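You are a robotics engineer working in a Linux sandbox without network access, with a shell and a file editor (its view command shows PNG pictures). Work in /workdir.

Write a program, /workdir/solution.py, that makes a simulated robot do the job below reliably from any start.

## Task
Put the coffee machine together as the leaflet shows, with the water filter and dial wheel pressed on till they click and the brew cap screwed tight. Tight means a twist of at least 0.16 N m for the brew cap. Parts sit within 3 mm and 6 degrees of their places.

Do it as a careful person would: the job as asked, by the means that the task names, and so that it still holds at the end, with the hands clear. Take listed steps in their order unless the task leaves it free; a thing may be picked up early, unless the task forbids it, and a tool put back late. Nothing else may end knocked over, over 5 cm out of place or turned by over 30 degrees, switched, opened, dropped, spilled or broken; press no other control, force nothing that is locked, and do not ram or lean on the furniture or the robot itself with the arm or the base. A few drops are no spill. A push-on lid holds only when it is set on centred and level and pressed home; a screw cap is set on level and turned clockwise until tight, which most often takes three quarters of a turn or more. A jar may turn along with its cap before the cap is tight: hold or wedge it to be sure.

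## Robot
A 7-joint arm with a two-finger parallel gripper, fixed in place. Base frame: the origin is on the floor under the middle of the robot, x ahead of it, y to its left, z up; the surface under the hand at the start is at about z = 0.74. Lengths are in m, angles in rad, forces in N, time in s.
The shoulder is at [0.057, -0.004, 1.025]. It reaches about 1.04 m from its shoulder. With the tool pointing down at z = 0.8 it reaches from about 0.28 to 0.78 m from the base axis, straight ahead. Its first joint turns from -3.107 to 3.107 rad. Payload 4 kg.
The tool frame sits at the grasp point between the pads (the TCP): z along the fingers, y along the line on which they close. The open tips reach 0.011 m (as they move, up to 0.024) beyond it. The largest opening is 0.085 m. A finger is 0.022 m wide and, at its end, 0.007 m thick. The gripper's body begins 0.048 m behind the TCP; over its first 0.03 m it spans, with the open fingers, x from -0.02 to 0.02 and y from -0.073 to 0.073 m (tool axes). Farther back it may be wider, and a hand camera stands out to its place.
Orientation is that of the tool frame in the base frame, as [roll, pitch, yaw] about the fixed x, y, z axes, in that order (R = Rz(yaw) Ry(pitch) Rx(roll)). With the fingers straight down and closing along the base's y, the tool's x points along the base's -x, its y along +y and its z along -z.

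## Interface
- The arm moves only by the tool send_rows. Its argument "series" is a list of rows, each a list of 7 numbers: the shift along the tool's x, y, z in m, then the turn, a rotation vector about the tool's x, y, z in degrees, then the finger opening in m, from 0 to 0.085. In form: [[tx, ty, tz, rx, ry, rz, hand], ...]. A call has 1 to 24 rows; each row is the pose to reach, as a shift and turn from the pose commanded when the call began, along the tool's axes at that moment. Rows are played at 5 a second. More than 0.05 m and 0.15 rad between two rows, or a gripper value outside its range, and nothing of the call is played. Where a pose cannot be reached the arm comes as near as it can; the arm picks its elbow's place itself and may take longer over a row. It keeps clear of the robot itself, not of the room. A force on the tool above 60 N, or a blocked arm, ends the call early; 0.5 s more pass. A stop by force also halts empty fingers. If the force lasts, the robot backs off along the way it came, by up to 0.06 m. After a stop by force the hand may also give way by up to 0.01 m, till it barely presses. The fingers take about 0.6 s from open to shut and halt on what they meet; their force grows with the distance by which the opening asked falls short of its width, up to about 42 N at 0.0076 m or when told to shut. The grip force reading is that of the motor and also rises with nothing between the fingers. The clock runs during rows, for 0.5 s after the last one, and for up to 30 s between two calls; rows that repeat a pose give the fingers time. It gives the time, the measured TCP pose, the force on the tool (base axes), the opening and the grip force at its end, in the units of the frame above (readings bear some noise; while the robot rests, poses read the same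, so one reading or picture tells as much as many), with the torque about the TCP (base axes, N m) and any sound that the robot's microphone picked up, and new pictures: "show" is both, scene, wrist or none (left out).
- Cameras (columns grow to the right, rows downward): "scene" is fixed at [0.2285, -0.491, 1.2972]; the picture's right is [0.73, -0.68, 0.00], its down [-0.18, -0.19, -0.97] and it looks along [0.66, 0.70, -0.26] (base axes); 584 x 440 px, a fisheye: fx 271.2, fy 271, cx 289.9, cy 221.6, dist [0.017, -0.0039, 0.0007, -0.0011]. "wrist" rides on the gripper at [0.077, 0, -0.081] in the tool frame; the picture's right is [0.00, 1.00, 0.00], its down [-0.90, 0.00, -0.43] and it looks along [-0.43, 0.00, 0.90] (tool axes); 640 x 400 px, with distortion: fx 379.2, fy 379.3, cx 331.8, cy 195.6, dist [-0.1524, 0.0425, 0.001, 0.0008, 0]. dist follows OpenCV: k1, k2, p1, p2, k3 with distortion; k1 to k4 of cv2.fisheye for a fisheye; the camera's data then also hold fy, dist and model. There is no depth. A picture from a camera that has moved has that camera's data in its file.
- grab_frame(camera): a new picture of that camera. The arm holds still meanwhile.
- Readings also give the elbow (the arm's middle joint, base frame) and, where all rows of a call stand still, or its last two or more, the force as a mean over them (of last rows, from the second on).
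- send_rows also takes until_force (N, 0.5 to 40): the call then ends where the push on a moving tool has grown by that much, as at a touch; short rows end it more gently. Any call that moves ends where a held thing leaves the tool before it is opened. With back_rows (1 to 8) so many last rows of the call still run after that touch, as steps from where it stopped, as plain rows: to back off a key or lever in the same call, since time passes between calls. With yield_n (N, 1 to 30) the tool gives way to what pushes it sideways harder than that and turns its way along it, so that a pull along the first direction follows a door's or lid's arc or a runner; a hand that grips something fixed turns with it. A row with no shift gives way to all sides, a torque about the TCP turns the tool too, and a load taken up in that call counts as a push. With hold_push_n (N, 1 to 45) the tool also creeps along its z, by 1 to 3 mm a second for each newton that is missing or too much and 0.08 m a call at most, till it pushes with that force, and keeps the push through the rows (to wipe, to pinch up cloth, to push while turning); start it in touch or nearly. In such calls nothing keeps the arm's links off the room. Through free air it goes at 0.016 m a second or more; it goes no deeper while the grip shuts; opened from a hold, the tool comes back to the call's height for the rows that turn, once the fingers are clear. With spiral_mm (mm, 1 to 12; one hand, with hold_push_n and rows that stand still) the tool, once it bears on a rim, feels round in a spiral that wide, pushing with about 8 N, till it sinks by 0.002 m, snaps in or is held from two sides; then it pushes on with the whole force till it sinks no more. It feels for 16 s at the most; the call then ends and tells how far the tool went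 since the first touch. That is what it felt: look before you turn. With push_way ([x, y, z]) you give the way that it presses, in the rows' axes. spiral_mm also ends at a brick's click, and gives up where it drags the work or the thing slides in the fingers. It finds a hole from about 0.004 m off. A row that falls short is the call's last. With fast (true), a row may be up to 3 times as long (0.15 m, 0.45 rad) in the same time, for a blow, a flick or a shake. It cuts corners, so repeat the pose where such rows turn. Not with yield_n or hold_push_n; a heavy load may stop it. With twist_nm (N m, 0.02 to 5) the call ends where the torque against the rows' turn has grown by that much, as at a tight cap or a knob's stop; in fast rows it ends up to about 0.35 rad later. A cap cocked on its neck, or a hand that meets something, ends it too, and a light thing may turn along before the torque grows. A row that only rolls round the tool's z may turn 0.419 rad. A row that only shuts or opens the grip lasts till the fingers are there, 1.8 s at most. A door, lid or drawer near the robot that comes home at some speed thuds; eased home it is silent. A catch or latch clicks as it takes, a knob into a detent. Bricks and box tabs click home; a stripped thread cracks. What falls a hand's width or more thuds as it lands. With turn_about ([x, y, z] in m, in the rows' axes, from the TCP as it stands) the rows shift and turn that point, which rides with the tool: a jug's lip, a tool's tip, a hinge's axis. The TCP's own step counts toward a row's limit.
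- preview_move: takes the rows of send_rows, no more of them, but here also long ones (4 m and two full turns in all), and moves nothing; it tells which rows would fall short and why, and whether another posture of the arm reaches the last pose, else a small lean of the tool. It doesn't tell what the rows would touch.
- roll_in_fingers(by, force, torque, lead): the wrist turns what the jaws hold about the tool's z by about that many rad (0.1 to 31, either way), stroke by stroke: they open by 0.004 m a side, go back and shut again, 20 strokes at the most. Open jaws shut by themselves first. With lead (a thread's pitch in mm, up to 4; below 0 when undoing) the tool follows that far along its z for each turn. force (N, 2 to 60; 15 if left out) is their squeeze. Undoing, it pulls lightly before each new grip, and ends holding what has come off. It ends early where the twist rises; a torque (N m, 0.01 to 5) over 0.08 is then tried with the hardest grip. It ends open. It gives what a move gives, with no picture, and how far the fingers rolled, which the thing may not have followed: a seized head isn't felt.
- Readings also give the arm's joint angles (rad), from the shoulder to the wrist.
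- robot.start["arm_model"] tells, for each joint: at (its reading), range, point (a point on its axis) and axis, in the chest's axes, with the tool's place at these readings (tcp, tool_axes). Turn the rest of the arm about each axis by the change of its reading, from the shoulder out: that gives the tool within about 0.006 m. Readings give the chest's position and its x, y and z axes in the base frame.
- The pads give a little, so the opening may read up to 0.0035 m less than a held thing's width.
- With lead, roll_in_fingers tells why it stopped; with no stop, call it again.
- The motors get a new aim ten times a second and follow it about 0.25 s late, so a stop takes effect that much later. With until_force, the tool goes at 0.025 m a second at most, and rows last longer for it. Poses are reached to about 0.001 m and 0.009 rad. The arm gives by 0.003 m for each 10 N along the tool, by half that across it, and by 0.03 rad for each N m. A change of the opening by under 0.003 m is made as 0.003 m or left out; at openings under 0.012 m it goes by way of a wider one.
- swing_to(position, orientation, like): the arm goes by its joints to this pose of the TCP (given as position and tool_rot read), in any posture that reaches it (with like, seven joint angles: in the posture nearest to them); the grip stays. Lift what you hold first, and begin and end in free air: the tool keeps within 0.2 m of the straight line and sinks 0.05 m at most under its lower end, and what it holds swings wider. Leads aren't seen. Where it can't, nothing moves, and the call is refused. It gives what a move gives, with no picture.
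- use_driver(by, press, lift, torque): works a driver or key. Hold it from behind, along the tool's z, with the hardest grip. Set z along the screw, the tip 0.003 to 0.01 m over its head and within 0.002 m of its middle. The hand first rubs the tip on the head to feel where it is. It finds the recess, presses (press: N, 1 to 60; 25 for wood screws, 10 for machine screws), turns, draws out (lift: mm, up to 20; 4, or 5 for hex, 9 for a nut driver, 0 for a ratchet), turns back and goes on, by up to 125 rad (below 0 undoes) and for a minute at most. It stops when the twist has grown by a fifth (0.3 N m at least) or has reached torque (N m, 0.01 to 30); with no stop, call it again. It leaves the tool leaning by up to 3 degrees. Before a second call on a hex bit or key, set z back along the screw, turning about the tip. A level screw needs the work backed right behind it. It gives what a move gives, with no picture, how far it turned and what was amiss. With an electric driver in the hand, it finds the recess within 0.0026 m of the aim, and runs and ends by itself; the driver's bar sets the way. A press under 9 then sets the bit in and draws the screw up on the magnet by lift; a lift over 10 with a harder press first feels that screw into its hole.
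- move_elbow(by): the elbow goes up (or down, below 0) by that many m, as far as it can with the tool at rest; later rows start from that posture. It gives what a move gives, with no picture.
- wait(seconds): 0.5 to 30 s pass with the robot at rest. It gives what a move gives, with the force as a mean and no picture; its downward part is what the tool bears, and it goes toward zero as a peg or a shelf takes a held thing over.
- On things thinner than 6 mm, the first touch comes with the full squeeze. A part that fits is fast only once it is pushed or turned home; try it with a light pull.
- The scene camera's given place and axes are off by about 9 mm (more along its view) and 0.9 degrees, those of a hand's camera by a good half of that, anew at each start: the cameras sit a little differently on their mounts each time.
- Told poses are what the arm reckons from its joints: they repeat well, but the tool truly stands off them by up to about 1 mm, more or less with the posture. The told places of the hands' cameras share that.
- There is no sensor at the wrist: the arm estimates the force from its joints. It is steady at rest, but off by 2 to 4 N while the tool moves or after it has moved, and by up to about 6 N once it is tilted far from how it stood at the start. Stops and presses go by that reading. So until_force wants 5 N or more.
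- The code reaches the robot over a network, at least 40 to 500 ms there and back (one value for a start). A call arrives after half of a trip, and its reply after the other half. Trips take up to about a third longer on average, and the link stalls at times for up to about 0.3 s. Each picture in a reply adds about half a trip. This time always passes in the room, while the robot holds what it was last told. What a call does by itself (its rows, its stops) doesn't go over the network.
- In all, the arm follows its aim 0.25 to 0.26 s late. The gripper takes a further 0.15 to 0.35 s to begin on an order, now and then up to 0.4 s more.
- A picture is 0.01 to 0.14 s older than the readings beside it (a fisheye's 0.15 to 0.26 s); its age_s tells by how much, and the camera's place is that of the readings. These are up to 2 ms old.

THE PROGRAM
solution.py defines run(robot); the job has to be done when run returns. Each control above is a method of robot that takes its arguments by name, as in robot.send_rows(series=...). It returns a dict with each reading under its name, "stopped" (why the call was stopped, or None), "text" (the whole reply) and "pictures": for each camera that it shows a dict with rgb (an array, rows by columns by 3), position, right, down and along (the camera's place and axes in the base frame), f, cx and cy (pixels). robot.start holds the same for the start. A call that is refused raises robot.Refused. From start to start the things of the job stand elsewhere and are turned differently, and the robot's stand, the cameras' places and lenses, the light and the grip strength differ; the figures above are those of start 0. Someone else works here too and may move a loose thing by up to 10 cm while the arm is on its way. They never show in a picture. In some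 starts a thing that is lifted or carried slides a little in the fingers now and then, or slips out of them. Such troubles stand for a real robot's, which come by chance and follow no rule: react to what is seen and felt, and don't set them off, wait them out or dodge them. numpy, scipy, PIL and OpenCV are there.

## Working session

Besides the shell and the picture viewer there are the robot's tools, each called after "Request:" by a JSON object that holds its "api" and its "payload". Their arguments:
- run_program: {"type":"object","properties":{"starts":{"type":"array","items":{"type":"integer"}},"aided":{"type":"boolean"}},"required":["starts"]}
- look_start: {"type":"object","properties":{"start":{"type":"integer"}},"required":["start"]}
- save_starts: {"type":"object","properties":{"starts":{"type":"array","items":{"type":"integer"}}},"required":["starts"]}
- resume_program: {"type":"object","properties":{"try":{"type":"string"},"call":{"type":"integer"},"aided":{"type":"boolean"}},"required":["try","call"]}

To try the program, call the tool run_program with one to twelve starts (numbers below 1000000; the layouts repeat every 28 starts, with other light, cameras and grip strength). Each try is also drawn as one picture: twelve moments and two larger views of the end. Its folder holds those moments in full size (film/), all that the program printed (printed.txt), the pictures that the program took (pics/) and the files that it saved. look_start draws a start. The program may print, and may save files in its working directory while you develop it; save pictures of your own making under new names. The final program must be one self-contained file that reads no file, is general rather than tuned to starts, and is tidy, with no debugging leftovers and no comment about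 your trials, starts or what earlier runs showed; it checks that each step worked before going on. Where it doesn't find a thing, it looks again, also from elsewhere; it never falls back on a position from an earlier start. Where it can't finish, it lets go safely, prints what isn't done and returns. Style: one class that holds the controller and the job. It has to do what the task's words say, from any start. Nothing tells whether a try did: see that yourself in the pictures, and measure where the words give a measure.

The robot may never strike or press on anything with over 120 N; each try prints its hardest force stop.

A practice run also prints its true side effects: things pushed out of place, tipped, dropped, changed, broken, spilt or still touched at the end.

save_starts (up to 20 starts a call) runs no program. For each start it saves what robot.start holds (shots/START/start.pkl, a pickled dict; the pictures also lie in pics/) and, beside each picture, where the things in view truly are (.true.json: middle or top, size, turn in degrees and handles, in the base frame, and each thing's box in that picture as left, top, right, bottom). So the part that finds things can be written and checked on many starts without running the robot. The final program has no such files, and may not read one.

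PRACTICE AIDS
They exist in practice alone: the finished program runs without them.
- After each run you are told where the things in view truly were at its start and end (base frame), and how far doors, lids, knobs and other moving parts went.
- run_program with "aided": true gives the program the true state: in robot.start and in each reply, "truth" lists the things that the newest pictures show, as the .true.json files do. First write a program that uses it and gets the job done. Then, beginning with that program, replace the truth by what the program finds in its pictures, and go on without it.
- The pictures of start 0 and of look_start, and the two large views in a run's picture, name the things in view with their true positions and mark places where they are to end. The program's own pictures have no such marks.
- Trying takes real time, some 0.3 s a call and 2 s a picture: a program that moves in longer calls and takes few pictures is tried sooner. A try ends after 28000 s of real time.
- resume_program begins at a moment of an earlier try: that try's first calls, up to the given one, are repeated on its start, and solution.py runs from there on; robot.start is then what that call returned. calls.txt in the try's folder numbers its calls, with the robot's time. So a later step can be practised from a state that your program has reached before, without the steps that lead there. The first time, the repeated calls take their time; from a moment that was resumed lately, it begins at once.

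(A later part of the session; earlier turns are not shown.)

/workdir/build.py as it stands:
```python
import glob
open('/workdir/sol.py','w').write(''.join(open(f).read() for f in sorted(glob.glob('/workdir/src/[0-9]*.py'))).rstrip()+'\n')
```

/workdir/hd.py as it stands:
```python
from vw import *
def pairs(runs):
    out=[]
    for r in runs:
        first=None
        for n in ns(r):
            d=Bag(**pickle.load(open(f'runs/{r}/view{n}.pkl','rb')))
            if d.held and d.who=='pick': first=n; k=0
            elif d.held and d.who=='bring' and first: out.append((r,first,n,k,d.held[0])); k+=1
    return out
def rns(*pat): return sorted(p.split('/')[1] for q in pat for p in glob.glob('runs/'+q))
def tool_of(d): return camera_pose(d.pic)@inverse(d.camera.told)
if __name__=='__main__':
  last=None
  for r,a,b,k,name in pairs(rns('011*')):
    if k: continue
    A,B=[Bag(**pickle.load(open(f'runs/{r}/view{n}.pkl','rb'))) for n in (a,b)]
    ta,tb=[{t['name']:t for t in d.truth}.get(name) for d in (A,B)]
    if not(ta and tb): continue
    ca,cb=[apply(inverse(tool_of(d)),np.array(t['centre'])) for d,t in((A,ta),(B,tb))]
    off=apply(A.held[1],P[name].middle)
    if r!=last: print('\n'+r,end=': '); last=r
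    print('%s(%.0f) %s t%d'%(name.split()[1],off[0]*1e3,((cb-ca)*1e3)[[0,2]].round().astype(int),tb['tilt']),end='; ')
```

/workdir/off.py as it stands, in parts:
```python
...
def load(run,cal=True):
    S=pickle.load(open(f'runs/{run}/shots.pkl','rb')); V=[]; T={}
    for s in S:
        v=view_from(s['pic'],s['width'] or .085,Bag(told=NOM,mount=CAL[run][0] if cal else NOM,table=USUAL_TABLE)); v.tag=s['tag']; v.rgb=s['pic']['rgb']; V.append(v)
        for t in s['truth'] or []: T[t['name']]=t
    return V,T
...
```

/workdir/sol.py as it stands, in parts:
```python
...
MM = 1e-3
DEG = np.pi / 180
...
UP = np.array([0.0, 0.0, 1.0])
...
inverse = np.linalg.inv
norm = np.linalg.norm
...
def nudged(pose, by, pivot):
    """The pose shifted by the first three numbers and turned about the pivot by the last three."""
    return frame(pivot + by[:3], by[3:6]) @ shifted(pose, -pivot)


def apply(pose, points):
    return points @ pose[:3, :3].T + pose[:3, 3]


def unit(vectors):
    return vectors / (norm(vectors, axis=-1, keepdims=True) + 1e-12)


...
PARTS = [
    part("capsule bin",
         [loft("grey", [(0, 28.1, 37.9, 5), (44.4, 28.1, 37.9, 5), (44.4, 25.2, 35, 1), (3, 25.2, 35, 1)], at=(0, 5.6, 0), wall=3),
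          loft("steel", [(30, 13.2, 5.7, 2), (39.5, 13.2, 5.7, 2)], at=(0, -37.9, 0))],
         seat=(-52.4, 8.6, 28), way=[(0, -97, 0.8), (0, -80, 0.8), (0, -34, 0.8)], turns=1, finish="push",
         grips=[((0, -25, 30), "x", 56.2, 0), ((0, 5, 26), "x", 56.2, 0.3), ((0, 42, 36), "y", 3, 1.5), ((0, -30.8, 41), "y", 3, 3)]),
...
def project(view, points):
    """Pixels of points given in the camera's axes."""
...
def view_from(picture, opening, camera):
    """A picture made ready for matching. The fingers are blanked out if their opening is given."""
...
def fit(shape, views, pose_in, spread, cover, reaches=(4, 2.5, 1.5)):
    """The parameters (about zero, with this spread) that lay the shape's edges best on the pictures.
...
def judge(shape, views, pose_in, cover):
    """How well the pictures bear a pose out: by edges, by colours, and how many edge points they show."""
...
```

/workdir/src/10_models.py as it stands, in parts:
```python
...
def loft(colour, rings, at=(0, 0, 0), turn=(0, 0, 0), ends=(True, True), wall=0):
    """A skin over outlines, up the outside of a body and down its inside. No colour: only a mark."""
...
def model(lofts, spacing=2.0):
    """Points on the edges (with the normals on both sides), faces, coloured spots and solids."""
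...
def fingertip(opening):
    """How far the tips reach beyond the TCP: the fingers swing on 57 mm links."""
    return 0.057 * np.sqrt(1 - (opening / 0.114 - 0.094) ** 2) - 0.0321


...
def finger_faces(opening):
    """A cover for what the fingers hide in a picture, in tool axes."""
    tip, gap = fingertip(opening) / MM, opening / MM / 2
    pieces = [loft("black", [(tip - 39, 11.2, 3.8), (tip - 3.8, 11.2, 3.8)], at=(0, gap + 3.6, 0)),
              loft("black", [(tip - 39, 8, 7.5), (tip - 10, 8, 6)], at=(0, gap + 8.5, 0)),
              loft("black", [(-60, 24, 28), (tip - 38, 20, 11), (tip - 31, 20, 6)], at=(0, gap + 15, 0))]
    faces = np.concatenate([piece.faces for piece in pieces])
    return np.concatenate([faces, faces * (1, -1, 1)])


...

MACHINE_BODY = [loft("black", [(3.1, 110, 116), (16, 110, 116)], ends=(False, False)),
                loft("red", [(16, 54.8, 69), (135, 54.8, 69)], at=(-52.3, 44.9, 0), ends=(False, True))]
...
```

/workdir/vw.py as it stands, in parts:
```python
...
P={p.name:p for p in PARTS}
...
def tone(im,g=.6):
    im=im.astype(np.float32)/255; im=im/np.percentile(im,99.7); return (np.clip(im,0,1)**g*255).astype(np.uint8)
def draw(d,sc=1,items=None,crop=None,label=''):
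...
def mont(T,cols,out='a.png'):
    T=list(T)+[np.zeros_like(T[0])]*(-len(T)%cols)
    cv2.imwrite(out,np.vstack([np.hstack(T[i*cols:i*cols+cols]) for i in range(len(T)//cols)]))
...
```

```bash
cd /workdir; grep -n "MACHINE_BODY = " src/*; python3 - <<'E'
p='src/10_models.py'; s=open(p).read()
s=s.replace('''MACHINE_BODY = [''','''PADS = model([loft(None, [(0.05, 17.15, 2.6), (0, 17.15, 2.6)], at=(11, side * 46.9, -10.3), turn=(0, np.pi / 2, 0), ends=(False, False))
              for side in (-1, 1)], 1.5)  # the light sides of the open fingertips
MACHINE_BODY = [''',1)
open(p,'w').write(s)
E
python3 build.py; time OMP_NUM_THREADS=1 python3 recal.py
```

```text
src/10_models.py:102:MACHINE_BODY = [loft("black", [(3.1, 110, 116), (16, 110, 116)], ends=(False, False)),
010_start3 True dmount [-0.3 -0.5  0.1] [-0.07  0.04  0.05] dmach [ 0. -0.  0.] [ -4.5 -38.3   1.7   6.8   0.2]
010_start4 True dmount [ 0.7  0.8 -0.1] [ 0.12 -0.09 -0.05] dmach [0.1 0.1 0. ] [ -4.6 -38.6   1.7   6.8   0. ]
011_start0 True dmount [-1.5  0.1  0.6] [0.02 0.19 0.1 ] dmach [-0. -0.  0.] [ -4.6 -38.7   1.6   6.9  -0.1]
011_start1 True dmount [0.2 1.2 0.9] [ 0.18 -0.04  0.1 ] dmach [-0.   0.1  0. ] [ -4.4 -38.6   1.7   6.8   0. ]
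011_start2 True dmount [-0.2 -0.8  0.1] [-0.12  0.02  0.03] dmach [ 0. -0.  0.] [ -4.4 -38.6   1.6   6.7   0.1]
011_start5 True dmount [-0.3  0.5 -0.3] [ 0.07  0.04 -0.02] dmach [0. 0. 0.] [ -4.4 -38.8   1.7   6.8   0. ]
011_start6 True dmount [-0.6  0.2 -0.7] [0.01 0.08 0.03] dmach [ 0. -0.  0.] [ -4.9 -38.9   1.7   6.9  -0.1]
011_start7 True dmount [ 0.6 -0.5 -0.1] [-0.08 -0.08 -0.07] dmach [ 0. -0.  0.] [ -4.5 -38.7   1.7   6.7  -0. ]
real	0m18.251s
user	0m16.508s
sys	0m1.902s
```

```bash
cd /workdir; cat > fq.py <<'E'
from vw import *
C=pickle.load(open('cams.pkl','rb'))
def ld2(run,n):
    d=Bag(**pickle.load(open(f'runs/{run}/view{n}.pkl','rb'))); d.camera=C.get(run,d.camera); d.view=view_from(d.pic,d.width,d.camera); d.T={t['name']:t for t in d.truth or []}; return d
if __name__=='__main__':
  T=[]; run=sys.argv[1]
  for n in map(int,sys.argv[2:]):
    d=ld2(run,n); v=d.view; p=P[d.held[0]]; M=inverse(d.camera.mount); pose=d.held[1]
    x=fit(p.shape,[v],lambda _,x:M@nudged(pose,x,UP*.012),np.array([2,0,2,0,10,0])*MM,no_cover); pose=nudged(pose,x,UP*.012); print(n,(x[[0,2]]*1e3).round(1),round(x[4]/DEG,1))
    im=draw(d,1.5,[(p.shape,M@pose,(0,0,255))],label=str(n))[::-1,::-1].copy()
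    cs,_=cv2.findContours(np.uint8(cv2.resize(v.free,None,fx=1.5,fy=1.5)>.5),cv2.RETR_LIST,cv2.CHAIN_APPROX_NONE); cv2.drawContours(im,cs,-1,(0,255,0),1)
    T.append(im[:,220:760])
  mont(T,3)
E
OMP_NUM_THREADS=1 python3 fq.py 011_start2 59 100 132 259 307 495
```

```text
59 [-0.8 -1.3] 0.1
100 [ 1.5 -0.1] 0.4
132 [ 1.9 -1.8] 0.2
259 [-0.2 -2.1] -0.1
307 [-0.6 -0.7] -0.4
495 [-1.  -0.4] 0.0
```

View /workdir/a.png

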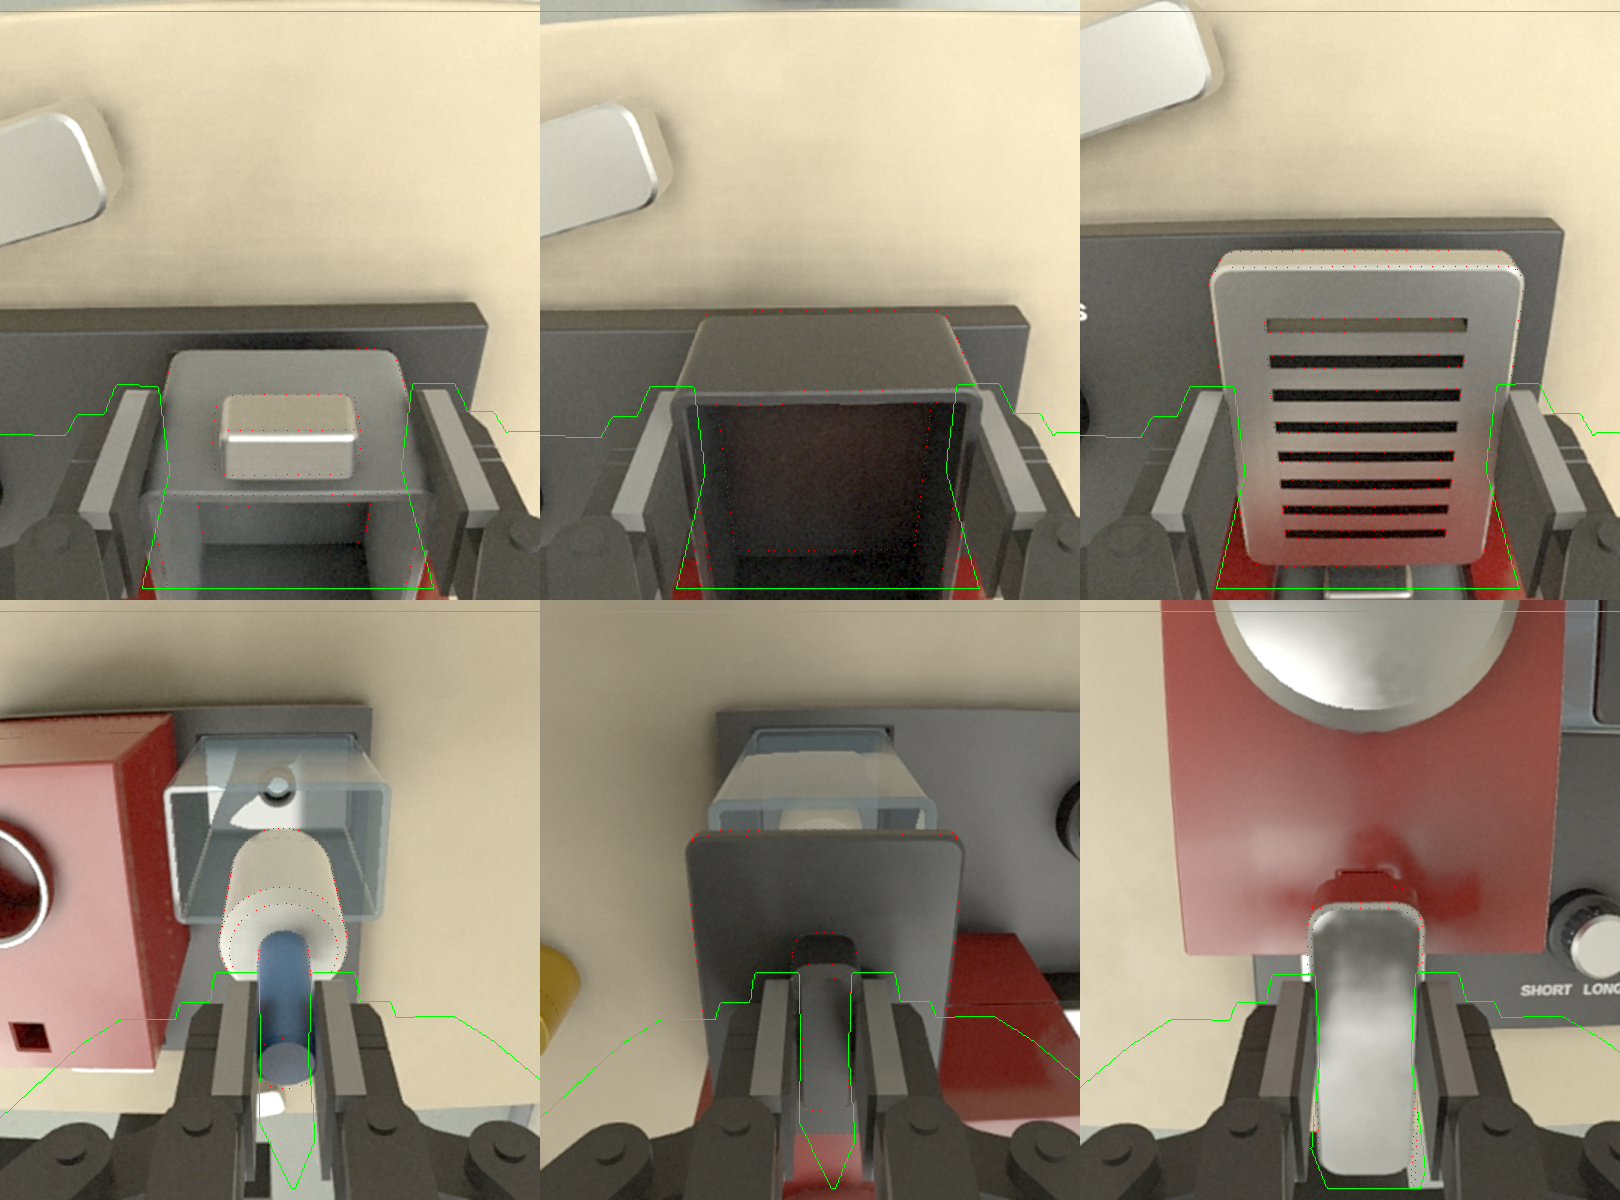

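```bash
cd /workdir; python3 - <<'E'
p='src/10_models.py'; s=open(p).read()
s=s.replace('[(-60, 24, 28), (tip - 38, 20, 11), (tip - 31, 20, 6)], at=(0, gap + 15, 0)','[(-60, 22, 22), (tip - 37, 19, 10)], at=(0, gap + 15, 0)')
open(p,'w').write(s)
E
python3 build.py; cat > fs.py <<'E'
from fq import *
import hd
PIV=UP*.012
def see(d,p,pose,sp):
    M=inverse(d.camera.mount); x=fit(p.shape,[d.view],lambda _,x:M@nudged(pose,x,PIV),np.array([sp[0]*MM,0,sp[1]*MM,0,sp[2]*DEG,0]),no_cover)
    return nudged(pose,x,PIV),x
def sc(d,p,pose): return judge(p.shape,[d.view],lambda _:inverse(d.camera.mount)@pose,no_cover).edge
def f(x): return '%4.1f %4.1f %4.1f'%(x[0]*1e3,x[2]*1e3,x[4]/DEG)
if __name__=='__main__':
  rows=[]
  for r,a,b,k,name in hd.pairs(hd.rns('011*','010_start3','010_start4')):
    if k: continue
    A,B=ld2(r,a),ld2(r,b); p=P[name]; ta,tb=A.T.get(name),B.T.get(name)
    if not(ta and tb): continue
    ca,cb=[apply(inverse(d.view.tool),np.array(t['centre'])) for d,t in((A,ta),(B,tb))]
    s0,x0=see(A,p,A.held[1],(1.5,1.5,.3)); s1,x1=see(B,p,s0,(3.5,4,5)); s2,x2=see(B,p,s0,(.4,.4,.4))
    dc=apply(s1,p.middle)-apply(s0,p.middle); e0=apply(s0,p.middle)-ca
    rows.append((name,r[-1],b,e0,x1,dc,cb-ca,tb['tilt'],sc(A,p,s0),sc(B,p,s2),sc(B,p,s1)))
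  pickle.dump(rows,open('fs.pkl','wb'))
  for p in PARTS:
    R=[r for r in rows if r[0]==p.name]; E=np.array([r[3] for r in R])*1e3
    print(p.name,len(R),'abs err x,z',np.median(E,0)[[0,2]].round(1),E.std(0)[[0,2]].round(1),'edge %.2f'%np.median([r[9] for r in R]))
    for r in R:
        if norm(r[5])>.0012 or abs(r[4][4])>1.2*DEG or norm(r[6])>.002: print('   ',r[1],r[2],'dc',(r[5]*1e3)[[0,2]].round(1),'t%.1f'%(r[4][4]/DEG),'true',(r[6]*1e3)[[0,2]].round(),r[7],'e %.2f %.2f %.2f'%r[8:])
E
time OMP_NUM_THREADS=1 python3 fs.py
```

```text
capsule bin 9 abs err x,z [-0.7  0.1] [0.9 0.6] edge 0.58
    0 59 dc [1.1 1.2] t4.8 true [2. 3.] 4 e 0.55 0.30 0.56
    0 91 dc [ 0.8 -1.2] t0.5 true [-0. -0.] 0 e 0.58 0.58 0.59
    2 59 dc [ 1.3 -1.9] t0.9 true [2. 1.] 0 e 0.55 0.58 0.57
    6 68 dc [ 1.5 -2.4] t1.1 true [-0. -1.] 0 e 0.55 0.57 0.57
    7 64 dc [-1.4 -1.4] t-2.8 true [-1. -0.] 0 e 0.65 0.65 0.64
drip cup 14 abs err x,z [ 0.1 -0.4] [0.7 0.3] edge 0.50
    0 131 dc [ 1.8 -0.6] t1.7 true [ 0. -0.] 0 e 0.61 0.42 0.49
    0 164 dc [1.5 0.2] t1.1 true [1. 0.] 0 e 0.59 0.45 0.48
    0 195 dc [2.  2.7] t6.3 true [1. 3.] 4 e 0.61 0.31 0.47
    0 231 dc [1.7 0.1] t1.1 true [ 1. -0.] 0 e 0.58 0.41 0.48
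    0 265 dc [2.  0.4] t1.8 true [ 1. -0.] 0 e 0.58 0.49 0.50
    0 299 dc [ 1.2 -0.9] t-0.2 true [2. 0.] 0 e 0.61 0.49 0.47
    2 100 dc [1.7 0.3] t1.9 true [ 0. -0.] 0 e 0.67 0.58 0.56
    6 108 dc [ 0.8 -1.6] t0.4 true [-2. -0.] 0 e 0.68 0.51 0.52
drip grid 9 abs err x,z [ 0.7 -1.6] [1.  0.3] edge 0.93
    3 161 dc [ 0.4 -0.4] t0.3 true [ 2. -0.] 0 e 0.94 0.93 0.93
    0 365 dc [ 1.  -1.4] t0.7 true [1. 0.] 0 e 0.89 0.91 0.92
    1 124 dc [ 0.6 -0.7] t0.3 true [-2. -0.] 0 e 0.93 0.93 0.94
    6 142 dc [ 1.9 -2.3] t1.1 true [-0. -1.] 0 e 0.93 0.92 0.92
dial wheel 8 abs err x,z [-0.4 -0.2] [0.5 0.4] edge 0.56
    6 177 dc [-0.4  5.7] t-2.9 true [-1.  7.] 3 e 0.59 0.21 0.66
water tank 8 abs err x,z [-0.1 -0.7] [1.2 0.9] edge 0.64
    6 235 dc [-0.3  3.5] t0.6 true [-2.  1.] 0 e 0.55 0.46 0.59
    7 196 dc [-0.7  1.2] t0.4 true [-0.  0.] 1 e 0.59 0.58 0.56
water filter 17 abs err x,z [ 0.3 -0.8] [0.9 0.9] edge 0.65
    3 266 dc [-1.1  0.8] t-1.0 true [ 1. -0.] 0 e 0.60 0.57 0.56
    3 294 dc [ 0.3 -0.6] t-0.2 true [-2.  0.] 0 e 0.79 0.71 0.71
    4 305 dc [-0.6  0.4] t-0.5 true [-0.  1.] 0 e 0.73 0.65 0.66
    0 463 dc [ 0.3 -0.2] t0.2 true [1. 1.] 0 e 0.59 0.59 0.66
    0 487 dc [ 1.  -2.3] t-0.1 true [-1.  1.] 0 e 0.62 0.63 0.63
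    1 222 dc [0. 0.] t0.0 true [ 0. -0.] 90 e 0.74 0.70 0.70
    1 249 dc [-0.   0.1] t0.4 true [-2. -0.] 0 e 0.77 0.79 0.78
    2 231 dc [ 0.2 -0.2] t0.1 true [ 1. -0.] 0 e 0.67 0.62 0.62
    2 259 dc [ 0.7 -1.8] t-0.1 true [-1.  0.] 0 e 0.67 0.70 0.68
    5 259 dc [ 0.3 -0.7] t0.5 true [-2.  0.] 0 e 0.71 0.55 0.54
    6 293 dc [ 0.7 -1.3] t-0.4 true [-0.  1.] 1 e 0.66 0.63 0.63
tank lid 8 abs err x,z [ 0.2 -0.5] [1.1 0.3] edge 0.68
    3 330 dc [-0.6  1.1] t-1.2 true [1. 0.] 0 e 0.62 0.69 0.68
    1 308 dc [ 0.2 -0.1] t0.3 true [-2. -1.] 0 e 0.81 0.73 0.73
    6 324 dc [-0.1 -0.8] t-2.0 true [-1.  0.] 0 e 0.65 0.68 0.69
brew chamber 8 abs err x,z [-0.  -0.7] [0.8 0.3] edge 0.69
coffee capsule 6 abs err x,z [-0.2 -0.5] [0.5 0.3] edge 0.64
brew cap 6 abs err x,z [-0.1 -0.1] [1.  0.3] edge 0.60
    0 620 dc [1.  2.7] t0.8 true [1. 3.] 1 e 0.58 0.46 0.65
    6 426 dc [ 1.6 -1. ] t1.5 true [-1.  0.] 1 e 0.67 0.56 0.61
coffee spout 7 abs err x,z [-0.8 -0.9] [1.1 0.6] edge 0.69
    0 664 dc [ 0.7 -1.2] t0.4 true [1. 0.] 0 e 0.55 0.62 0.61
    2 495 dc [1.3 3.2] t7.3 true [-0.  5.] 8 e 0.42 0.42 0.59
real	0m10.510s
user	0m10.168s
sys	0m0.413s
```

```bash
cd /workdir; cat > fs2.py <<'E'
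from fq import *
import hd
def slid(pose,x,down,w):
    across=np.array([down[2],0,-down[0]])
    return nudged(pose,np.array([*(down*x[0]+across*x[1]),0,x[2],0]),UP*(fingertip(w)-.008))
def see(d,p,pose,down,sp=(4*MM,.7*MM,5*DEG)):
    M=inverse(d.camera.mount); x=fit(p.shape,[d.view],lambda _,x:M@slid(pose,x,down,d.width),np.array(sp),no_cover)
    return x
def sc(d,p,pose): return judge(p.shape,[d.view],lambda _:inverse(d.camera.mount)@pose,no_cover).edge
rng=np.random.default_rng(1); K=np.array([1e3,1e3,1/DEG])
R={}
for r,a,b,k,name in hd.pairs(hd.rns('011*','010_start3','010_start4')):
    if k: continue
    A,B=ld2(r,a),ld2(r,b); p=P[name]; ta,tb=A.T.get(name),B.T.get(name)
    if not(ta and tb): continue
    ca,cb=[apply(inverse(d.view.tool),np.array(t['centre'])) for d,t in((A,ta),(B,tb))]
    down=unit(-B.view.tool[2,:3]*(1,0,1)); w=A.width
    x0=see(A,p,A.held[1],down,(1.2*MM,.7*MM,1*DEG)); s0=slid(A.held[1],x0,down,w)
    x1=see(B,p,s0,down); x2=see(B,p,s0,down,(.3*MM,.2*MM,.3*DEG)); e1,e2=sc(B,p,slid(s0,x1,down,w)),sc(B,p,slid(s0,x2,down,w))
    real=norm(cb-ca)>.0026 or tb['tilt']%90 in range(2,89)
    if e1-e2>.04 or real: print(name,r[-1],b,'x0',(x0*K).round(1),'x1',(x1*K).round(1),'true',((cb-ca)*1e3)[[0,2]].round(),tb['tilt'],'e %.2f %.2f'%(e2,e1))
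    if not real:
        for _ in range(2):
            t=np.array([rng.uniform(2,8)*MM,0,rng.uniform(-9,9)*DEG]); s=slid(np.eye(4),t,down,w); q=inverse(s)@s0
            x1=see(B,p,q,down); x2=see(B,p,q,down,(.3*MM,.2*MM,.3*DEG)); g=sc(B,p,slid(q,x1,down,w))-sc(B,p,slid(q,x2,down,w))
            R.setdefault(name,[]).append([*((x1-t)*K),g])
for n,v in R.items():
    v=np.array(v); bad=(abs(v[:,0])>1.5)|(abs(v[:,2])>2.5)
    print(n,len(v),'bad',bad.sum(),'rms',np.sqrt((v[~bad,:3]**2).mean(0)).round(1),'gain<.08:',(v[:,3]<.08).sum(),v[bad].round(1).tolist()[:3])
E
time OMP_NUM_THREADS=1 python3 fs2.py
```

```text
capsule bin 0 59 x0 [-0.8 -1.2 -0.1] x1 [-0.6  0.2  4.8] true [2. 3.] 4 e 0.23 0.56
drip cup 0 131 x0 [ 0.1 -0.5 -0.7] x1 [-0.9  1.2  2. ] true [ 0. -0.] 0 e 0.42 0.48
drip cup 0 164 x0 [-0.2 -1.  -0.8] x1 [-0.5  1.   2.1] true [1. 0.] 0 e 0.43 0.48
drip cup 0 195 x0 [-0.5 -1.3 -0.4] x1 [0.5 0.7 6.4] true [1. 3.] 4 e 0.30 0.47
drip cup 0 231 x0 [-0.4 -0.6 -1. ] x1 [-0.8  1.1  2.1] true [ 1. -0.] 0 e 0.42 0.47
water filter 0 463 x0 [-0.  -0.9 -0.1] x1 [-0.5  0.1  0.2] true [1. 1.] 0 e 0.61 0.66
brew cap 0 620 x0 [-0.8 -1.1 -0.5] x1 [3.1 0.5 0.8] true [1. 3.] 1 e 0.32 0.65
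water filter 1 249 x0 [-0.4 -0.2  0.6] x1 [-0.  -0.1 -0.1] true [-2. -0.] 0 e 0.79 0.79
coffee spout 2 495 x0 [ 0.2 -0.2  0.3] x1 [ 2.2 -0.2  7.2] true [-0.  5.] 8 e 0.43 0.59
drip cup 5 127 x0 [-0.2  0.3 -0.6] x1 [-0.2  0.8  1.6] true [-0.  0.] 0 e 0.47 0.53
water tank 5 228 x0 [-0.5  1.6  0.2] x1 [-1.7 -0.4 -1.3] true [ 1. -1.] 0 e 0.53 0.59
dial wheel 6 177 x0 [-1.  -0.6 -0.1] x1 [ 6.1  0.1 -3.1] true [-1.  7.] 3 e 0.20 0.66
water tank 6 235 x0 [-1.  -0.3  0. ] x1 [3.  0.1 0.6] true [-2.  1.] 0 e 0.46 0.59
capsule bin 16 bad 7 rms [0.8 0.4 0.8] gain<.08: 0 [[2.0, 0.8, 3.0, 0.4], [-1.8, 1.1, 0.8, 0.4], [-1.8, 1.1, 0.8, 0.4]]
drip cup 26 bad 3 rms [0.5 0.7 1.1] gain<.08: 0 [[-0.1, 1.2, 2.9, 0.2], [-0.1, 1.2, 2.9, 0.2], [0.8, 0.2, -2.8, 0.2]]
drip grid 18 bad 0 rms [0.9 0.7 0.5] gain<.08: 0 []
dial wheel 14 bad 0 rms [0.2 0.2 0.4] gain<.08: 0 []
water tank 16 bad 5 rms [0.5 0.2 0.4] gain<.08: 0 [[-3.4, 0.3, -0.1, 0.3], [-3.4, 0.3, -0.1, 0.2], [-2.0, -0.4, -1.3, 0.4]]
water filter 32 bad 6 rms [0.7 0.2 0.4] gain<.08: 0 [[-3.0, 0.5, 2.3, 0.2], [-2.3, 0.7, 0.2, 0.5], [-2.3, 0.7, 0.4, 0.1]]
tank lid 16 bad 0 rms [0.4 0.3 0.6] gain<.08: 0 []
brew chamber 16 bad 0 rms [0.2 0.2 0.2] gain<.08: 0 []
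coffee capsule 12 bad 0 rms [0.4 0.2 0.2] gain<.08: 0 []
coffee spout 12 bad 0 rms [0.3 0.1 0.2] gain<.08: 0 []
brew cap 10 bad 1 rms [0.2 0.5 0.7] gain<.08: 0 [[-3.6, 1.3, -1.4, 0.5]]
real	0m15.800s
user	0m15.496s
sys	0m0.395s
```

```bash
cd /workdir; grep -n "" runs/011_start5/log.txt | tail -42 | sed 's/  */ /g' | cut -c1-170; grep -h "check" runs/011_start1/log.txt | sed 's/  */ /g' | cut -c1-170 | head -4
```

```text
188: 547 1163 letgo at [306.2 116.1 -117.8][-0.1 0.0 89.9] F [0.7 -2.8 5.4]
189: 558 1183 located coffee spout [529 -341 740] err[-0.2 0.1 0.0] yaw179.9 tilt0
190: 558 1183 plan w24 lean-0 at[0 -10 15] g0.6 s0.1 t0.3 2s
191: 571 1208 picked width 24.0 force 42.1
192: 575 1219 load moved [0.0 0.0 0.0] [0.0 -0.0 -0.0] px0.4 e0.46 c0.75 n103 err[-0.3 0.2 -0.3] yaw179.7 tilt0
193: 575 1219 machine seen [0.2 -0.4 0.1][0.1 0.0 0.0]
194: 577 1223 > send_rows stopped=stopped in row 7: the force on the tool changed by as much a {} F [0.7, 0.4, -0.3]
195: 577 1223 advance short 14.5 off [-0.3 0.4 14.5] F [0.7 0.4 -0.3]
196: 578 1233 > send_rows stopped=stopped in row 8: it sank and bears again, or is held from t {'the tool went since the first touch': [-0.0041, 0.0019, -0.0101]} F [0.1,
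197: 579 1234 press 9 {'spiral_mm': 4} moved [-4.5 2.2 -9.6] F [0.4 0.7 -0.3] clicks 2
198: 582 1238 load moved [0.2 -0.1 -2.7] [0.5 6.8 0.1] px13.5 e0.40 c0.47 n104 err[-0.0 -0.1 -0.3] yaw179.9 tilt7
199: 582 1238 machine seen [0.4 -0.3 0.2][0.1 0.0 0.0]
200: 584 1239 load moved [0.0 0.0 0.0] [0.0 0.0 0.0] px0.1 e0.38 c0.47 n104 err[-0.6 -0.1 -0.1] yaw-180.0 tilt0
201: 584 1239 machine seen [0.4 -0.2 0.3][0.1 0.0 0.1]
202: 586 1243 > send_rows stopped=stopped in row 7: the force on the tool changed by as much a {} F [0.2, 1.4, 0.6]
203: 586 1243 advance short 15.3 off [0.5 0.4 15.3] F [0.2 1.4 0.6]
204: 587 1249 > send_rows stopped=stopped in row 8: it sank and bears again, or is held from t {'the tool went since the first touch': [-0.0034, -0.001, -0.0099]} F [-0.4
205: 588 1250 press 9 {'spiral_mm': 4} moved [-4.2 -0.9 -10.0] F [-1.2 0.0 -0.2] clicks 2
206: 591 1253 load moved [-0.2 -0.0 -3.1] [-0.2 8.2 0.0] px20.3 e0.38 c0.37 n94 err[0.2 1.0 0.1] yaw-179.9 tilt8
207: 591 1253 machine seen [0.2 -0.2 0.2][0.1 0.0 0.0]
208: 593 1255 load moved [0.0 0.0 0.0] [-0.0 0.0 0.0] px0.1 e0.34 c0.37 n94 err[-0.3 0.0 0.4] yaw179.8 tilt0
209: 593 1255 machine seen [0.3 -0.1 0.2][0.1 0.0 0.1]
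210: 598 1262 > send_rows stopped=stopped in row 6: the force on the tool changed by as much a {} F [0.0, -0.3, 0.7]
211: 598 1262 advance short 15.3 off [0.4 0.6 15.3] F [0.0 -0.3 0.7]
212: 599 1269 > send_rows stopped=stopped in row 8: it sank and bears again, or is held from t {'the tool went since the first touch': [-0.0038, -0.0006, -0.0136]} F [0.3
213: 600 1270 press 9 {'spiral_mm': 4} moved [-3.8 -0.6 -12.2] F [0.2 0.1 -0.5] clicks 2
214: 601 1272 !! TROUBLE it would not go in in insert < fit_part < fit_part
215: 603 1279 > swing_to stopped=the held thing left the tool; the commanded pose is now the {'heard': 'thud'} F [1.0, -0.1, 1.2]
216: 603 1279 !! TROUBLE it slipped out of the fingers in take < swing < go
217: 622 1320 located coffee spout [490 -369 740] err[3.0 2.9 0.0] yaw-0.4 tilt180
218: 622 1320 plan w24 lean-0 at[0 -10 15] g0.6 s0.1 t0.3 2s
219: 627 1333 !! TROUBLE it is no longer where it was in pick < pick < fit_part
220: 636 1351 located coffee spout [490 -369 740] err[3.0 3.0 0.0] yaw-0.5 tilt180
221: 636 1351 plan w24 lean-0 at[0 -10 15] g0.6 s0.1 t0.3 2s
222: 641 1364 !! TROUBLE it is no longer where it was in pick < pick < fit_part
223: 650 1382 located coffee spout [490 -369 740] err[3.3 3.3 0.0] yaw-0.8 tilt180
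224: 650 1382 plan w24 lean-0 at[0 -10 15] g0.6 s0.1 t0.3 2s
225: 655 1395 !! TROUBLE it is no longer where it was in pick < pick < fit_part
226: 664 1413 located coffee spout [490 -369 740] err[2.7 3.1 0.0] yaw-0.1 tilt180
227: 664 1413 plan w24 lean-0 at[0 -10 15] g0.6 s0.1 t0.3 2s
228: 674 1436 !! TROUBLE the fingers missed it in pick < pick < fit_part
229: 674 1436 == STATE end
 68 156 check capsule bin [-0.0 0.0 0.0][-0.0 0.0 -0.0] e0.00 c0.50 n0 True TRUE c[-52 9 50] exp[-52 9 50] ft[28 73] yaw0 tilt0
 99 221 check drip cup [-0.4 -1.3 0.5][-0.2 0.1 -0.0] e0.62 c0.90 n409 True TRUE c[-52 -68 23] exp[-52 -67 23] ft[7 39] yaw0 tilt0
 133 290 check drip grid [0.2 -2.7 3.8][-3.9 0.6 -0.2] e0.93 c0.34 n824 True TRUE c[-52 -70 43] exp[-52 -67 40] ft[33 54] yaw-1 tilt5
 171 361 check dial wheel [0.1 -0.2 1.2][-0.0 -0.6 0.0] e0.64 c0.67 n134 True TRUE c[63 -56 40] exp[63 -56 40] ft[30 49] yaw-46 tilt0
```

```bash
cd /workdir; grep -h "located coffee spout" runs/01[01]*/log.txt | sed 's/  */ /g' | cut -c1-120 | head -14; sed -n 158,187p runs/011_start5/log.txt | sed 's/  */ /g' | cut -c1-130; ls runs/011_start5 | grep view | sed 's/view//;s/.pkl//' | sort -n | tail -28 | tr '\n' ' '
```

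```text
 649 1360 located coffee spout [588 -384 740] err[0.5 0.9 0.0] yaw-179.4 tilt0
 428 884 located coffee spout [514 -382 740] err[-0.7 0.1 0.0] yaw0.2 tilt0
 481 951 located coffee spout [307 -105 740] err[0.8 -0.1 0.0] yaw-0.4 tilt0
 540 1081 located coffee spout [382 -310 740] err[1.4 -0.2 0.0] yaw0.4 tilt0
 433 914 located coffee spout [587 -357 740] err[-0.5 0.1 0.0] yaw-179.8 tilt0
 495 1055 located coffee spout [530 -341 740] err[0.2 0.1 0.0] yaw-180.0 tilt0
 558 1183 located coffee spout [529 -341 740] err[-0.2 0.1 0.0] yaw179.9 tilt0
 622 1320 located coffee spout [490 -369 740] err[3.0 2.9 0.0] yaw-0.4 tilt180
 636 1351 located coffee spout [490 -369 740] err[3.0 3.0 0.0] yaw-0.5 tilt180
 650 1382 located coffee spout [490 -369 740] err[3.3 3.3 0.0] yaw-0.8 tilt180
 664 1413 located coffee spout [490 -369 740] err[2.7 3.1 0.0] yaw-0.1 tilt180
 484 1034 letgo at [305.2 117.4 -117.4][0.2 -0.1 90.1] F [-0.5 0.8 5.4]
 495 1055 located coffee spout [530 -341 740] err[0.2 0.1 0.0] yaw-180.0 tilt0
 495 1055 plan w24 lean-0 at[0 -10 15] g0.6 s0.1 t0.3 2s
 507 1078 picked width 24.0 force 41.6
 511 1089 load moved [0.0 0.0 0.0] [0.0 -0.0 -0.0] px0.4 e0.50 c0.77 n103 err[-0.7 0.5 -0.3] yaw179.7 tilt0
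 511 1089 machine seen [0.3 -0.4 0.2][0.1 0.1 0.0]
 515 1095 > send_rows stopped=stopped in row 6: the force on the tool changed by as much a {} F [-0.4, 0.5, 2.1]
 515 1095 advance short 15.3 off [-0.0 0.2 15.3] F [-0.4 0.5 2.1]
 516 1108 > send_rows stopped=stopped in row 8: it sank and bears again, or is held from t {'the tool went since the first touch':
 517 1109 press 9 {'spiral_mm': 4} moved [-2.2 -1.7 -4.5] F [-0.9 0.9 -0.4] clicks 2
 520 1112 load moved [0.3 -0.1 -2.4] [0.5 6.1 -0.2] px11.5 e0.43 c0.59 n105 err[-0.2 0.3 0.5] yaw-179.9 tilt6
 520 1112 machine seen [0.2 -0.4 0.1][0.1 0.0 0.0]
 522 1114 load moved [0.0 0.0 0.0] [-0.0 -0.0 -0.0] px0.1 e0.40 c0.59 n105 err[-0.3 0.4 -0.4] yaw-180.0 tilt0
 522 1114 machine seen [0.3 -0.1 -0.1][0.1 0.0 0.1]
 524 1118 > send_rows stopped=stopped in row 7: the force on the tool changed by as much a {} F [-0.6, 1.0, 1.4]
 524 1118 advance short 14.4 off [0.3 -0.2 14.4] F [-0.6 1.0 1.4]
 525 1125 > send_rows stopped=stopped in row 8: it sank and bears again, or is held from t {'the tool went since the first touch':
 526 1126 press 9 {'spiral_mm': 4} moved [-3.4 -0.6 -7.7] F [-0.9 -0.2 0.0] clicks 2
 529 1129 load moved [-1.5 -0.1 -2.9] [0.1 10.4 -0.1] px28.7 e0.28 c0.39 n90 err[-1.8 0.5 -0.6] yaw-179.7 tilt9
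 529 1129 machine seen [0.3 -0.4 0.1][0.1 0.0 0.0]
 531 1130 load moved [1.4 0.1 -0.6] [-0.1 -0.8 0.2] px5.9 e0.29 c0.36 n94 err[-0.1 -0.1 0.1] yaw179.7 tilt1
 531 1130 machine seen [0.3 -0.0 0.0][0.1 0.0 0.0]
 536 1138 > send_rows stopped=stopped in row 6: the force on the tool changed by as much a {} F [0.7, 0.6, 0.9]
 536 1138 advance short 14.4 off [-0.4 0.4 14.4] F [0.7 0.6 0.9]
 537 1143 > send_rows stopped=stopped in row 8: it sank and bears again, or is held from t {'the tool went since the first touch':
 538 1144 press 9 {'spiral_mm': 4} moved [-2.6 -0.3 -5.8] F [0.1 0.8 -1.2] clicks 2
 539 1147 !! TROUBLE it would not go in in insert < fit_part < fit_part
 543 1158 load moved [-0.3 0.1 -3.1] [-0.2 8.4 0.3] px22.5 e0.32 c0.50 n70 err[0.6 0.2 0.1] yaw-179.9 tilt8
 545 1159 load moved [0.0 0.0 0.0] [-0.0 -0.0 -0.0] px0.3 e0.29 c0.41 n70 err[1.1 -0.0 0.4] yaw180.0 tilt0
 547 1163 advance short 1.2 off [0.2 -1.1 1.2] F [0.7 -2.8 5.4]
543 545 554 558 563 570 575 582 584 591 593 607 609 611 613 615 618 622 627 632 636 641 646 650 655 660 664 669 
```

```bash
cd /workdir; cat > sp.py <<'E'
from fq import *
T=[]; p=P['coffee spout']
for run,n in (('011_start5',554),('011_start5',618),('011_start5',622),('011_start0',None),('011_start1',None),('011_start2',None)):
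    if n is None:
        m=int([l for l in open(f'runs/{run}/log.txt') if 'located coffee spout' in l][0].split()[0]); n=[k for k in ns(run) if k<m][-1]
    d=ld2(run,n); t=d.T[p.name]; c=project(d.view,apply(d.view.from_base,np.array(t['centre']))).astype(int)
    im=tone(d.pic['rgb'][...,::-1])[max(0,c[1]-65):c[1]+65,c[0]-85:c[0]+85]; im=cv2.resize(im,(510,390),interpolation=cv2.INTER_CUBIC)[::-1,::-1].copy()
    cv2.putText(im,f'{run} {n} slant %.0f'%(np.degrees(np.arccos(-unit(np.array(t['centre'])-inverse(d.view.from_base)[:3,3])[2]))),(5,15),0,.5,(0,0,255)); T.append(im)
mont(T,3)
E
OMP_NUM_THREADS=1 python3 sp.py
```

```text
(no output)
```

View /workdir/a.png

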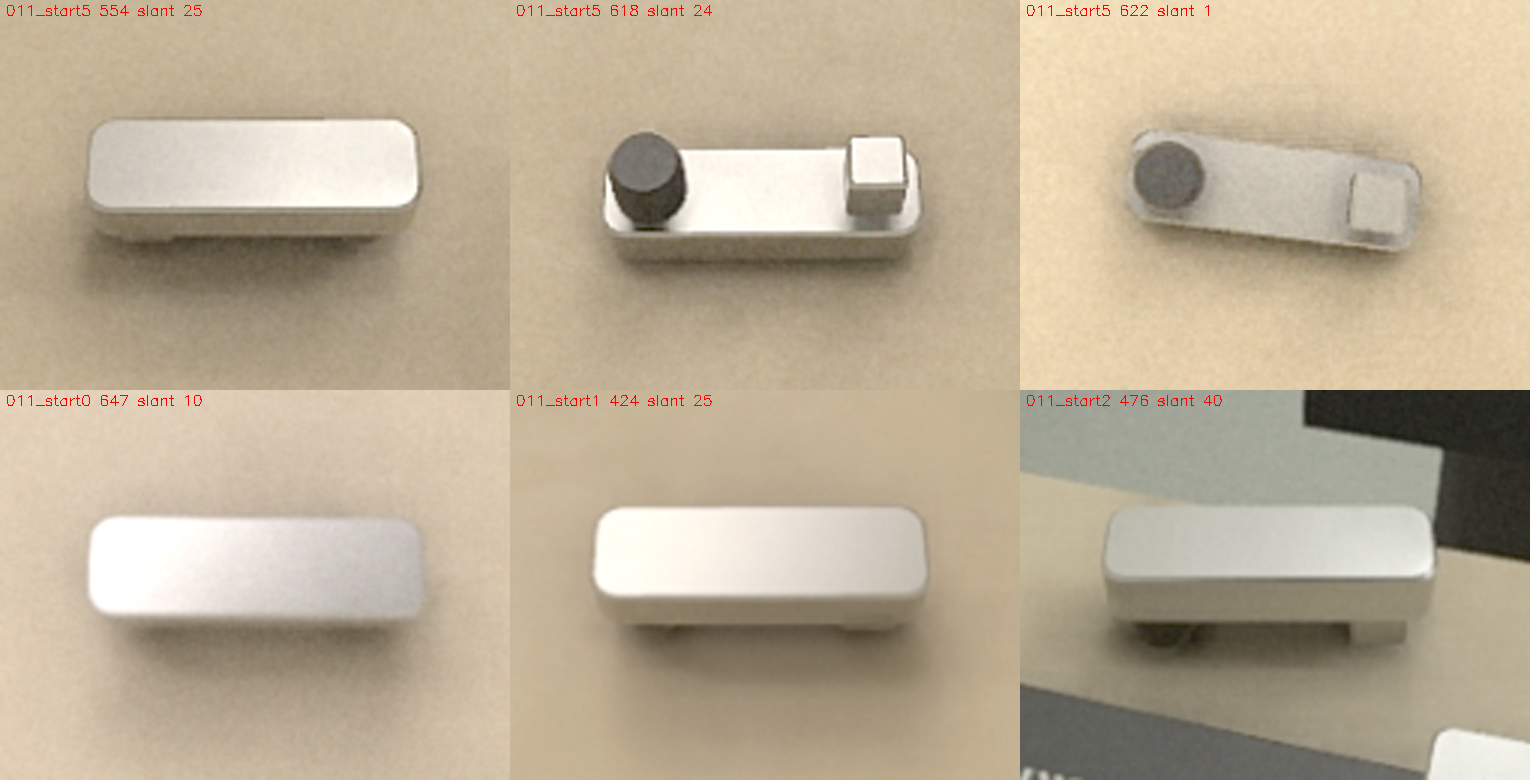

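```bash
cd /workdir; cat t7.py; cat > solution.py <<'E'
def run(robot):
    print(robot.start['arm_model']['range'])
    for rows in ([[0,0,-0.02,0,0,0,.085],[0,0.1,-0.02,0,0,20,.085]], [[0,0,0,0,0,90,.085],[0,0,0,0,0,170,.085]],[[0,0,0,0,0,-90,.085],[0,0,0,0,0,-170,.085]],[[-.2,0,0,0,0,0,.085],[-.6,0,0,0,0,0,.085]]):
        r=robot.preview_move(series=rows); print({k:v for k,v in r.items() if k!='pictures'})
    for k in range(3):
        r=robot.send_rows(series=[[0,0,0,0,0,8*(i+1),.085] for i in range(8)]); print(r['stopped'],r['joint angles'],r['tool_rot'],[k for k in r][9:])
E
```

```text
from t6 import *
import json
def layout(s):
    th={}
    for c in ('scene','wrist'):
        for t in json.load(open(f'shots/{s}/pics/000_{c}.true.json'))['things']: th[t['name']]=t
    return th
def describe(B,p,pl):
    g=pl.grasp; z=g.pose[:3,2]; lean=np.degrees(np.arctan2(-g.pose[2,0],-z[2]))
    return '%-7s w%.0f l%.0f at%s g%.1f s%.1f t%.1f%s'%(p.name.split()[1],g.width*1e3,lean,np.round(apply(g.pose,UP*fingertip(g.width))*1e3).astype(int),g.cost,pl.source.cost,pl.target.cost,'' if pl.direct else ' STAGE')
if __name__=='__main__':
  for s in range(int(sys.argv[1]),28,2):
    T=layout(s); B=builder('start%d'%s); B.machine=truth(T['coffee machine'])
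    cells=table_cells(B.arm.shoulder+(.3,0,0),1,.005); a=B.bearing(B.machine[:3,3]); a=0 if a<.45 else np.pi/4
    d=cells@np.array([np.cos(a),np.sin(a),0]); e=cells@np.array([-np.sin(a),np.cos(a),0])
    B.ground=Bag(cells=cells,inside=np.float32(np.minimum(np.minimum(d-.28,.75-d),.55-abs(e))),hill=np.zeros(cells.shape[:2],np.float32))
    B.places={p.name:truth(T[p.name]) for p in PARTS if p.name in T}; t0=time.time(); o=[]
    for p in PARTS:
        if p.name not in B.places: B.places[p.name]=np.eye(4); B.places[p.name]=frame(B.free_spot(p))
        for k in range(3):
            try: pl=B.plan(p)
            except Trouble as ex: o.append('%s FAIL'%p.name); break
            if pl.cost>float(sys.argv[2]) or (not pl.direct and p.name!='water filter'): o.append(describe(B,p,pl))
            if pl.direct: break
            B.places[p.name]=pl.target.pose
        B.seated.append(p)
    print(s,'%.0fs'%(time.time()-t0),' | '.join(o),flush=True)
```

Request:
{"api": "run_program", "payload": {"starts": [0], "aided": true}}

```text
start 0: the program ran to its end; ended at 7 s after 7 calls; force stops 0; side effects: none; picture: runs/014_start0/film.png
truly, at the start (base frame, m): coffee machine middle [0.426, -0.056, 0.811], turned -71.0 degrees; capsule bin middle [0.395, 0.453, 0.762], turned 109.0 degrees; drip cup middle [0.442, 0.184, 0.756], turned -113.0 degrees; drip grid middle [0.448, 0.316, 0.747], turned 79.0 degrees; water tank middle [0.503, -0.27, 0.797], turned 11.0 degrees; tank lid middle [0.47, -0.477, 0.752], turned 119.0 degrees; brew chamber middle [0.612, 0.344, 0.764], turned -76.0 degrees; coffee capsule middle [0.315, 0.149, 0.755], turned 47.0 degrees; coffee spout middle [0.587, -0.385, 0.756], turned 112.0 degrees; water filter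 middle [0.315, -0.28, 0.758], turned -76.0 degrees; brew cap middle [0.653, 0.116, 0.766], turned 59.0 degrees; dial wheel middle [0.495, -0.387, 0.749], turned 15.0 degrees; leaflet middle [0.81, 0.222, 0.873], turned -91.0 degrees
truly, at the end (base frame, m): coffee machine middle [0.426, -0.056, 0.811], turned -71.0 degrees; capsule bin middle [0.395, 0.453, 0.762], turned 109.0 degrees; drip cup middle [0.442, 0.184, 0.756], turned -113.0 degrees; drip grid middle [0.448, 0.316, 0.747], turned 79.0 degrees; water tank middle [0.503, -0.27, 0.797], turned 11.0 degrees; tank lid middle [0.47, -0.477, 0.752], turned 119.0 degrees; brew chamber middle [0.612, 0.344, 0.764], turned -76.0 degrees; coffee capsule middle [0.315, 0.149, 0.755], turned 47.0 degrees; coffee spout middle [0.587, -0.385, 0.756], turned 112.0 degrees; water filter middle [0.315, -0.28, 0.758], turned -76.0 degrees; brew cap middle [0.653, 0.116, 0.766], turned 59.0 degrees; dial wheel middle [0.495, -0.387, 0.749], turned 15.0 degrees; leaflet middle [0.81, 0.222, 0.873], turned -91.0 degrees
ure reaches the last pose from here)', 'truth': [{'name': 'coffee machine', 'centre': [0.426, -0.056, 0.811], 'size': [0.22, 0.232, 0.143], 'yaw': -71.0, 'tilt': 0, 'foot_top_z': [0.74, 0.883]}, {'name': 'capsule bin', 'centre': [0.395, 0.453, 0.762], 'size': [0.056, 0.087, 0.045], 'yaw': 109.0, 'tilt': 0, 'foot_top_z': [0.74, 0.785]}, {'name': 'drip cup', 'centre': [0.442, 0.184, 0.756], 'size': [0.058, 0.08, 0.032], 'yaw': -113.0, 'tilt': 0, 'foot_top_z': [0.74, 0.772]}, {'name': 'drip grid', 'centre': [0.448, 0.316, 0.747], 'size': [0.058, 0.08, 0.014], 'yaw': 79.0, 'tilt': 0, 'foot_top_z': [0.74, 0.754]}, {'name': 'water tank', 'centre': [0.503, -0.27, 0.797], 'size': [0.085, 0.058, 0.115], 'yaw':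 11.0, 'tilt': 0, 'foot_top_z': [0.74, 0.855]}, {'name': 'tank lid', 'centre': [0.47, -0.477, 0.752], 'size': [0.085, 0.058, 0.025], 'yaw': 119.0, 'tilt': 0, 'foot_top_z': [0.74, 0.765]}, {'name': 'brew chamber', 'centre': [0.612, 0.344, 0.764], 'size': [0.044, 0.044, 0.048], 'yaw': -76.0, 'tilt': 0, 'foot_top_z': [0.74, 0.788]}, {'name': 'coffee capsule', 'centre': [0.315, 0.149, 0.755], 'size': [0.032, 0.032, 0.03], 'yaw': 47.0, 'tilt': 0, 'foot_top_z': [0.74, 0.77]}, {'name': 'coffee spout', 'centre': [0.587, -0.385, 0.756], 'size': [0.024, 0.078, 0.032], 'yaw': 112.0, 'tilt': 0, 'foot_top_z': [0.74, 0.772]}, {'name': 'water filter', 'centre': [0.315, -0.28, 0.758], 'size': [0.036, 0.036, 0.099], 'yaw': -76.0, 'tilt': 90, 'foot_top_z': [0.74, 0.776]}, {'name': 'brew cap', 'centre': [0.653, 0.116, 0.766], 'size': [0.06, 0.06, 0.052], 'yaw': 59.0, 'tilt': 0, 'foot_top_z': [0.74, 0.792]}, {'name': 'dial wheel', 'centre': [0.495, -0.387, 0.749], 'size': [0.032, 0.032, 0.019], 'yaw': 15.0, 'tilt': 0, 'foot_top_z': [0.74, 0.759]}, {'name': 'leaflet', 'centre': [0.81, 0.222, 0.873], 'size': [0.42, 0.193, 0.265], 'yaw': -91.0, 'tilt': 0, 'foot_top_z': [0.74, 1.005]}]}
None [-0.496, 0.356, -0.904, 1.578, 0.286, 1.347, 1.578] [3.142, 0.002, 2.021] ['joint angles', 'elbow', "joints allow a turn about the tool's z of", 'chest position', 'chest axes', 'truth', 'pictures']
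None [-0.326, 0.291, -0.637, 1.587, 0.18, 1.319, 0.571] [3.138, -0.002, 0.904] ['joint angles', 'elbow', "joints allow a turn about the tool's z of", 'chest position', 'chest axes', 'truth', 'pictures']
None [-0.166, 0.26, -0.412, 1.588, 0.106, 1.314, -0.475] [-3.14, 0.0, -0.213] ['joint angles', 'elbow', "joints allow a turn about the tool's z of", 'chest position', 'chest axes', 'truth', 'pictures']
```

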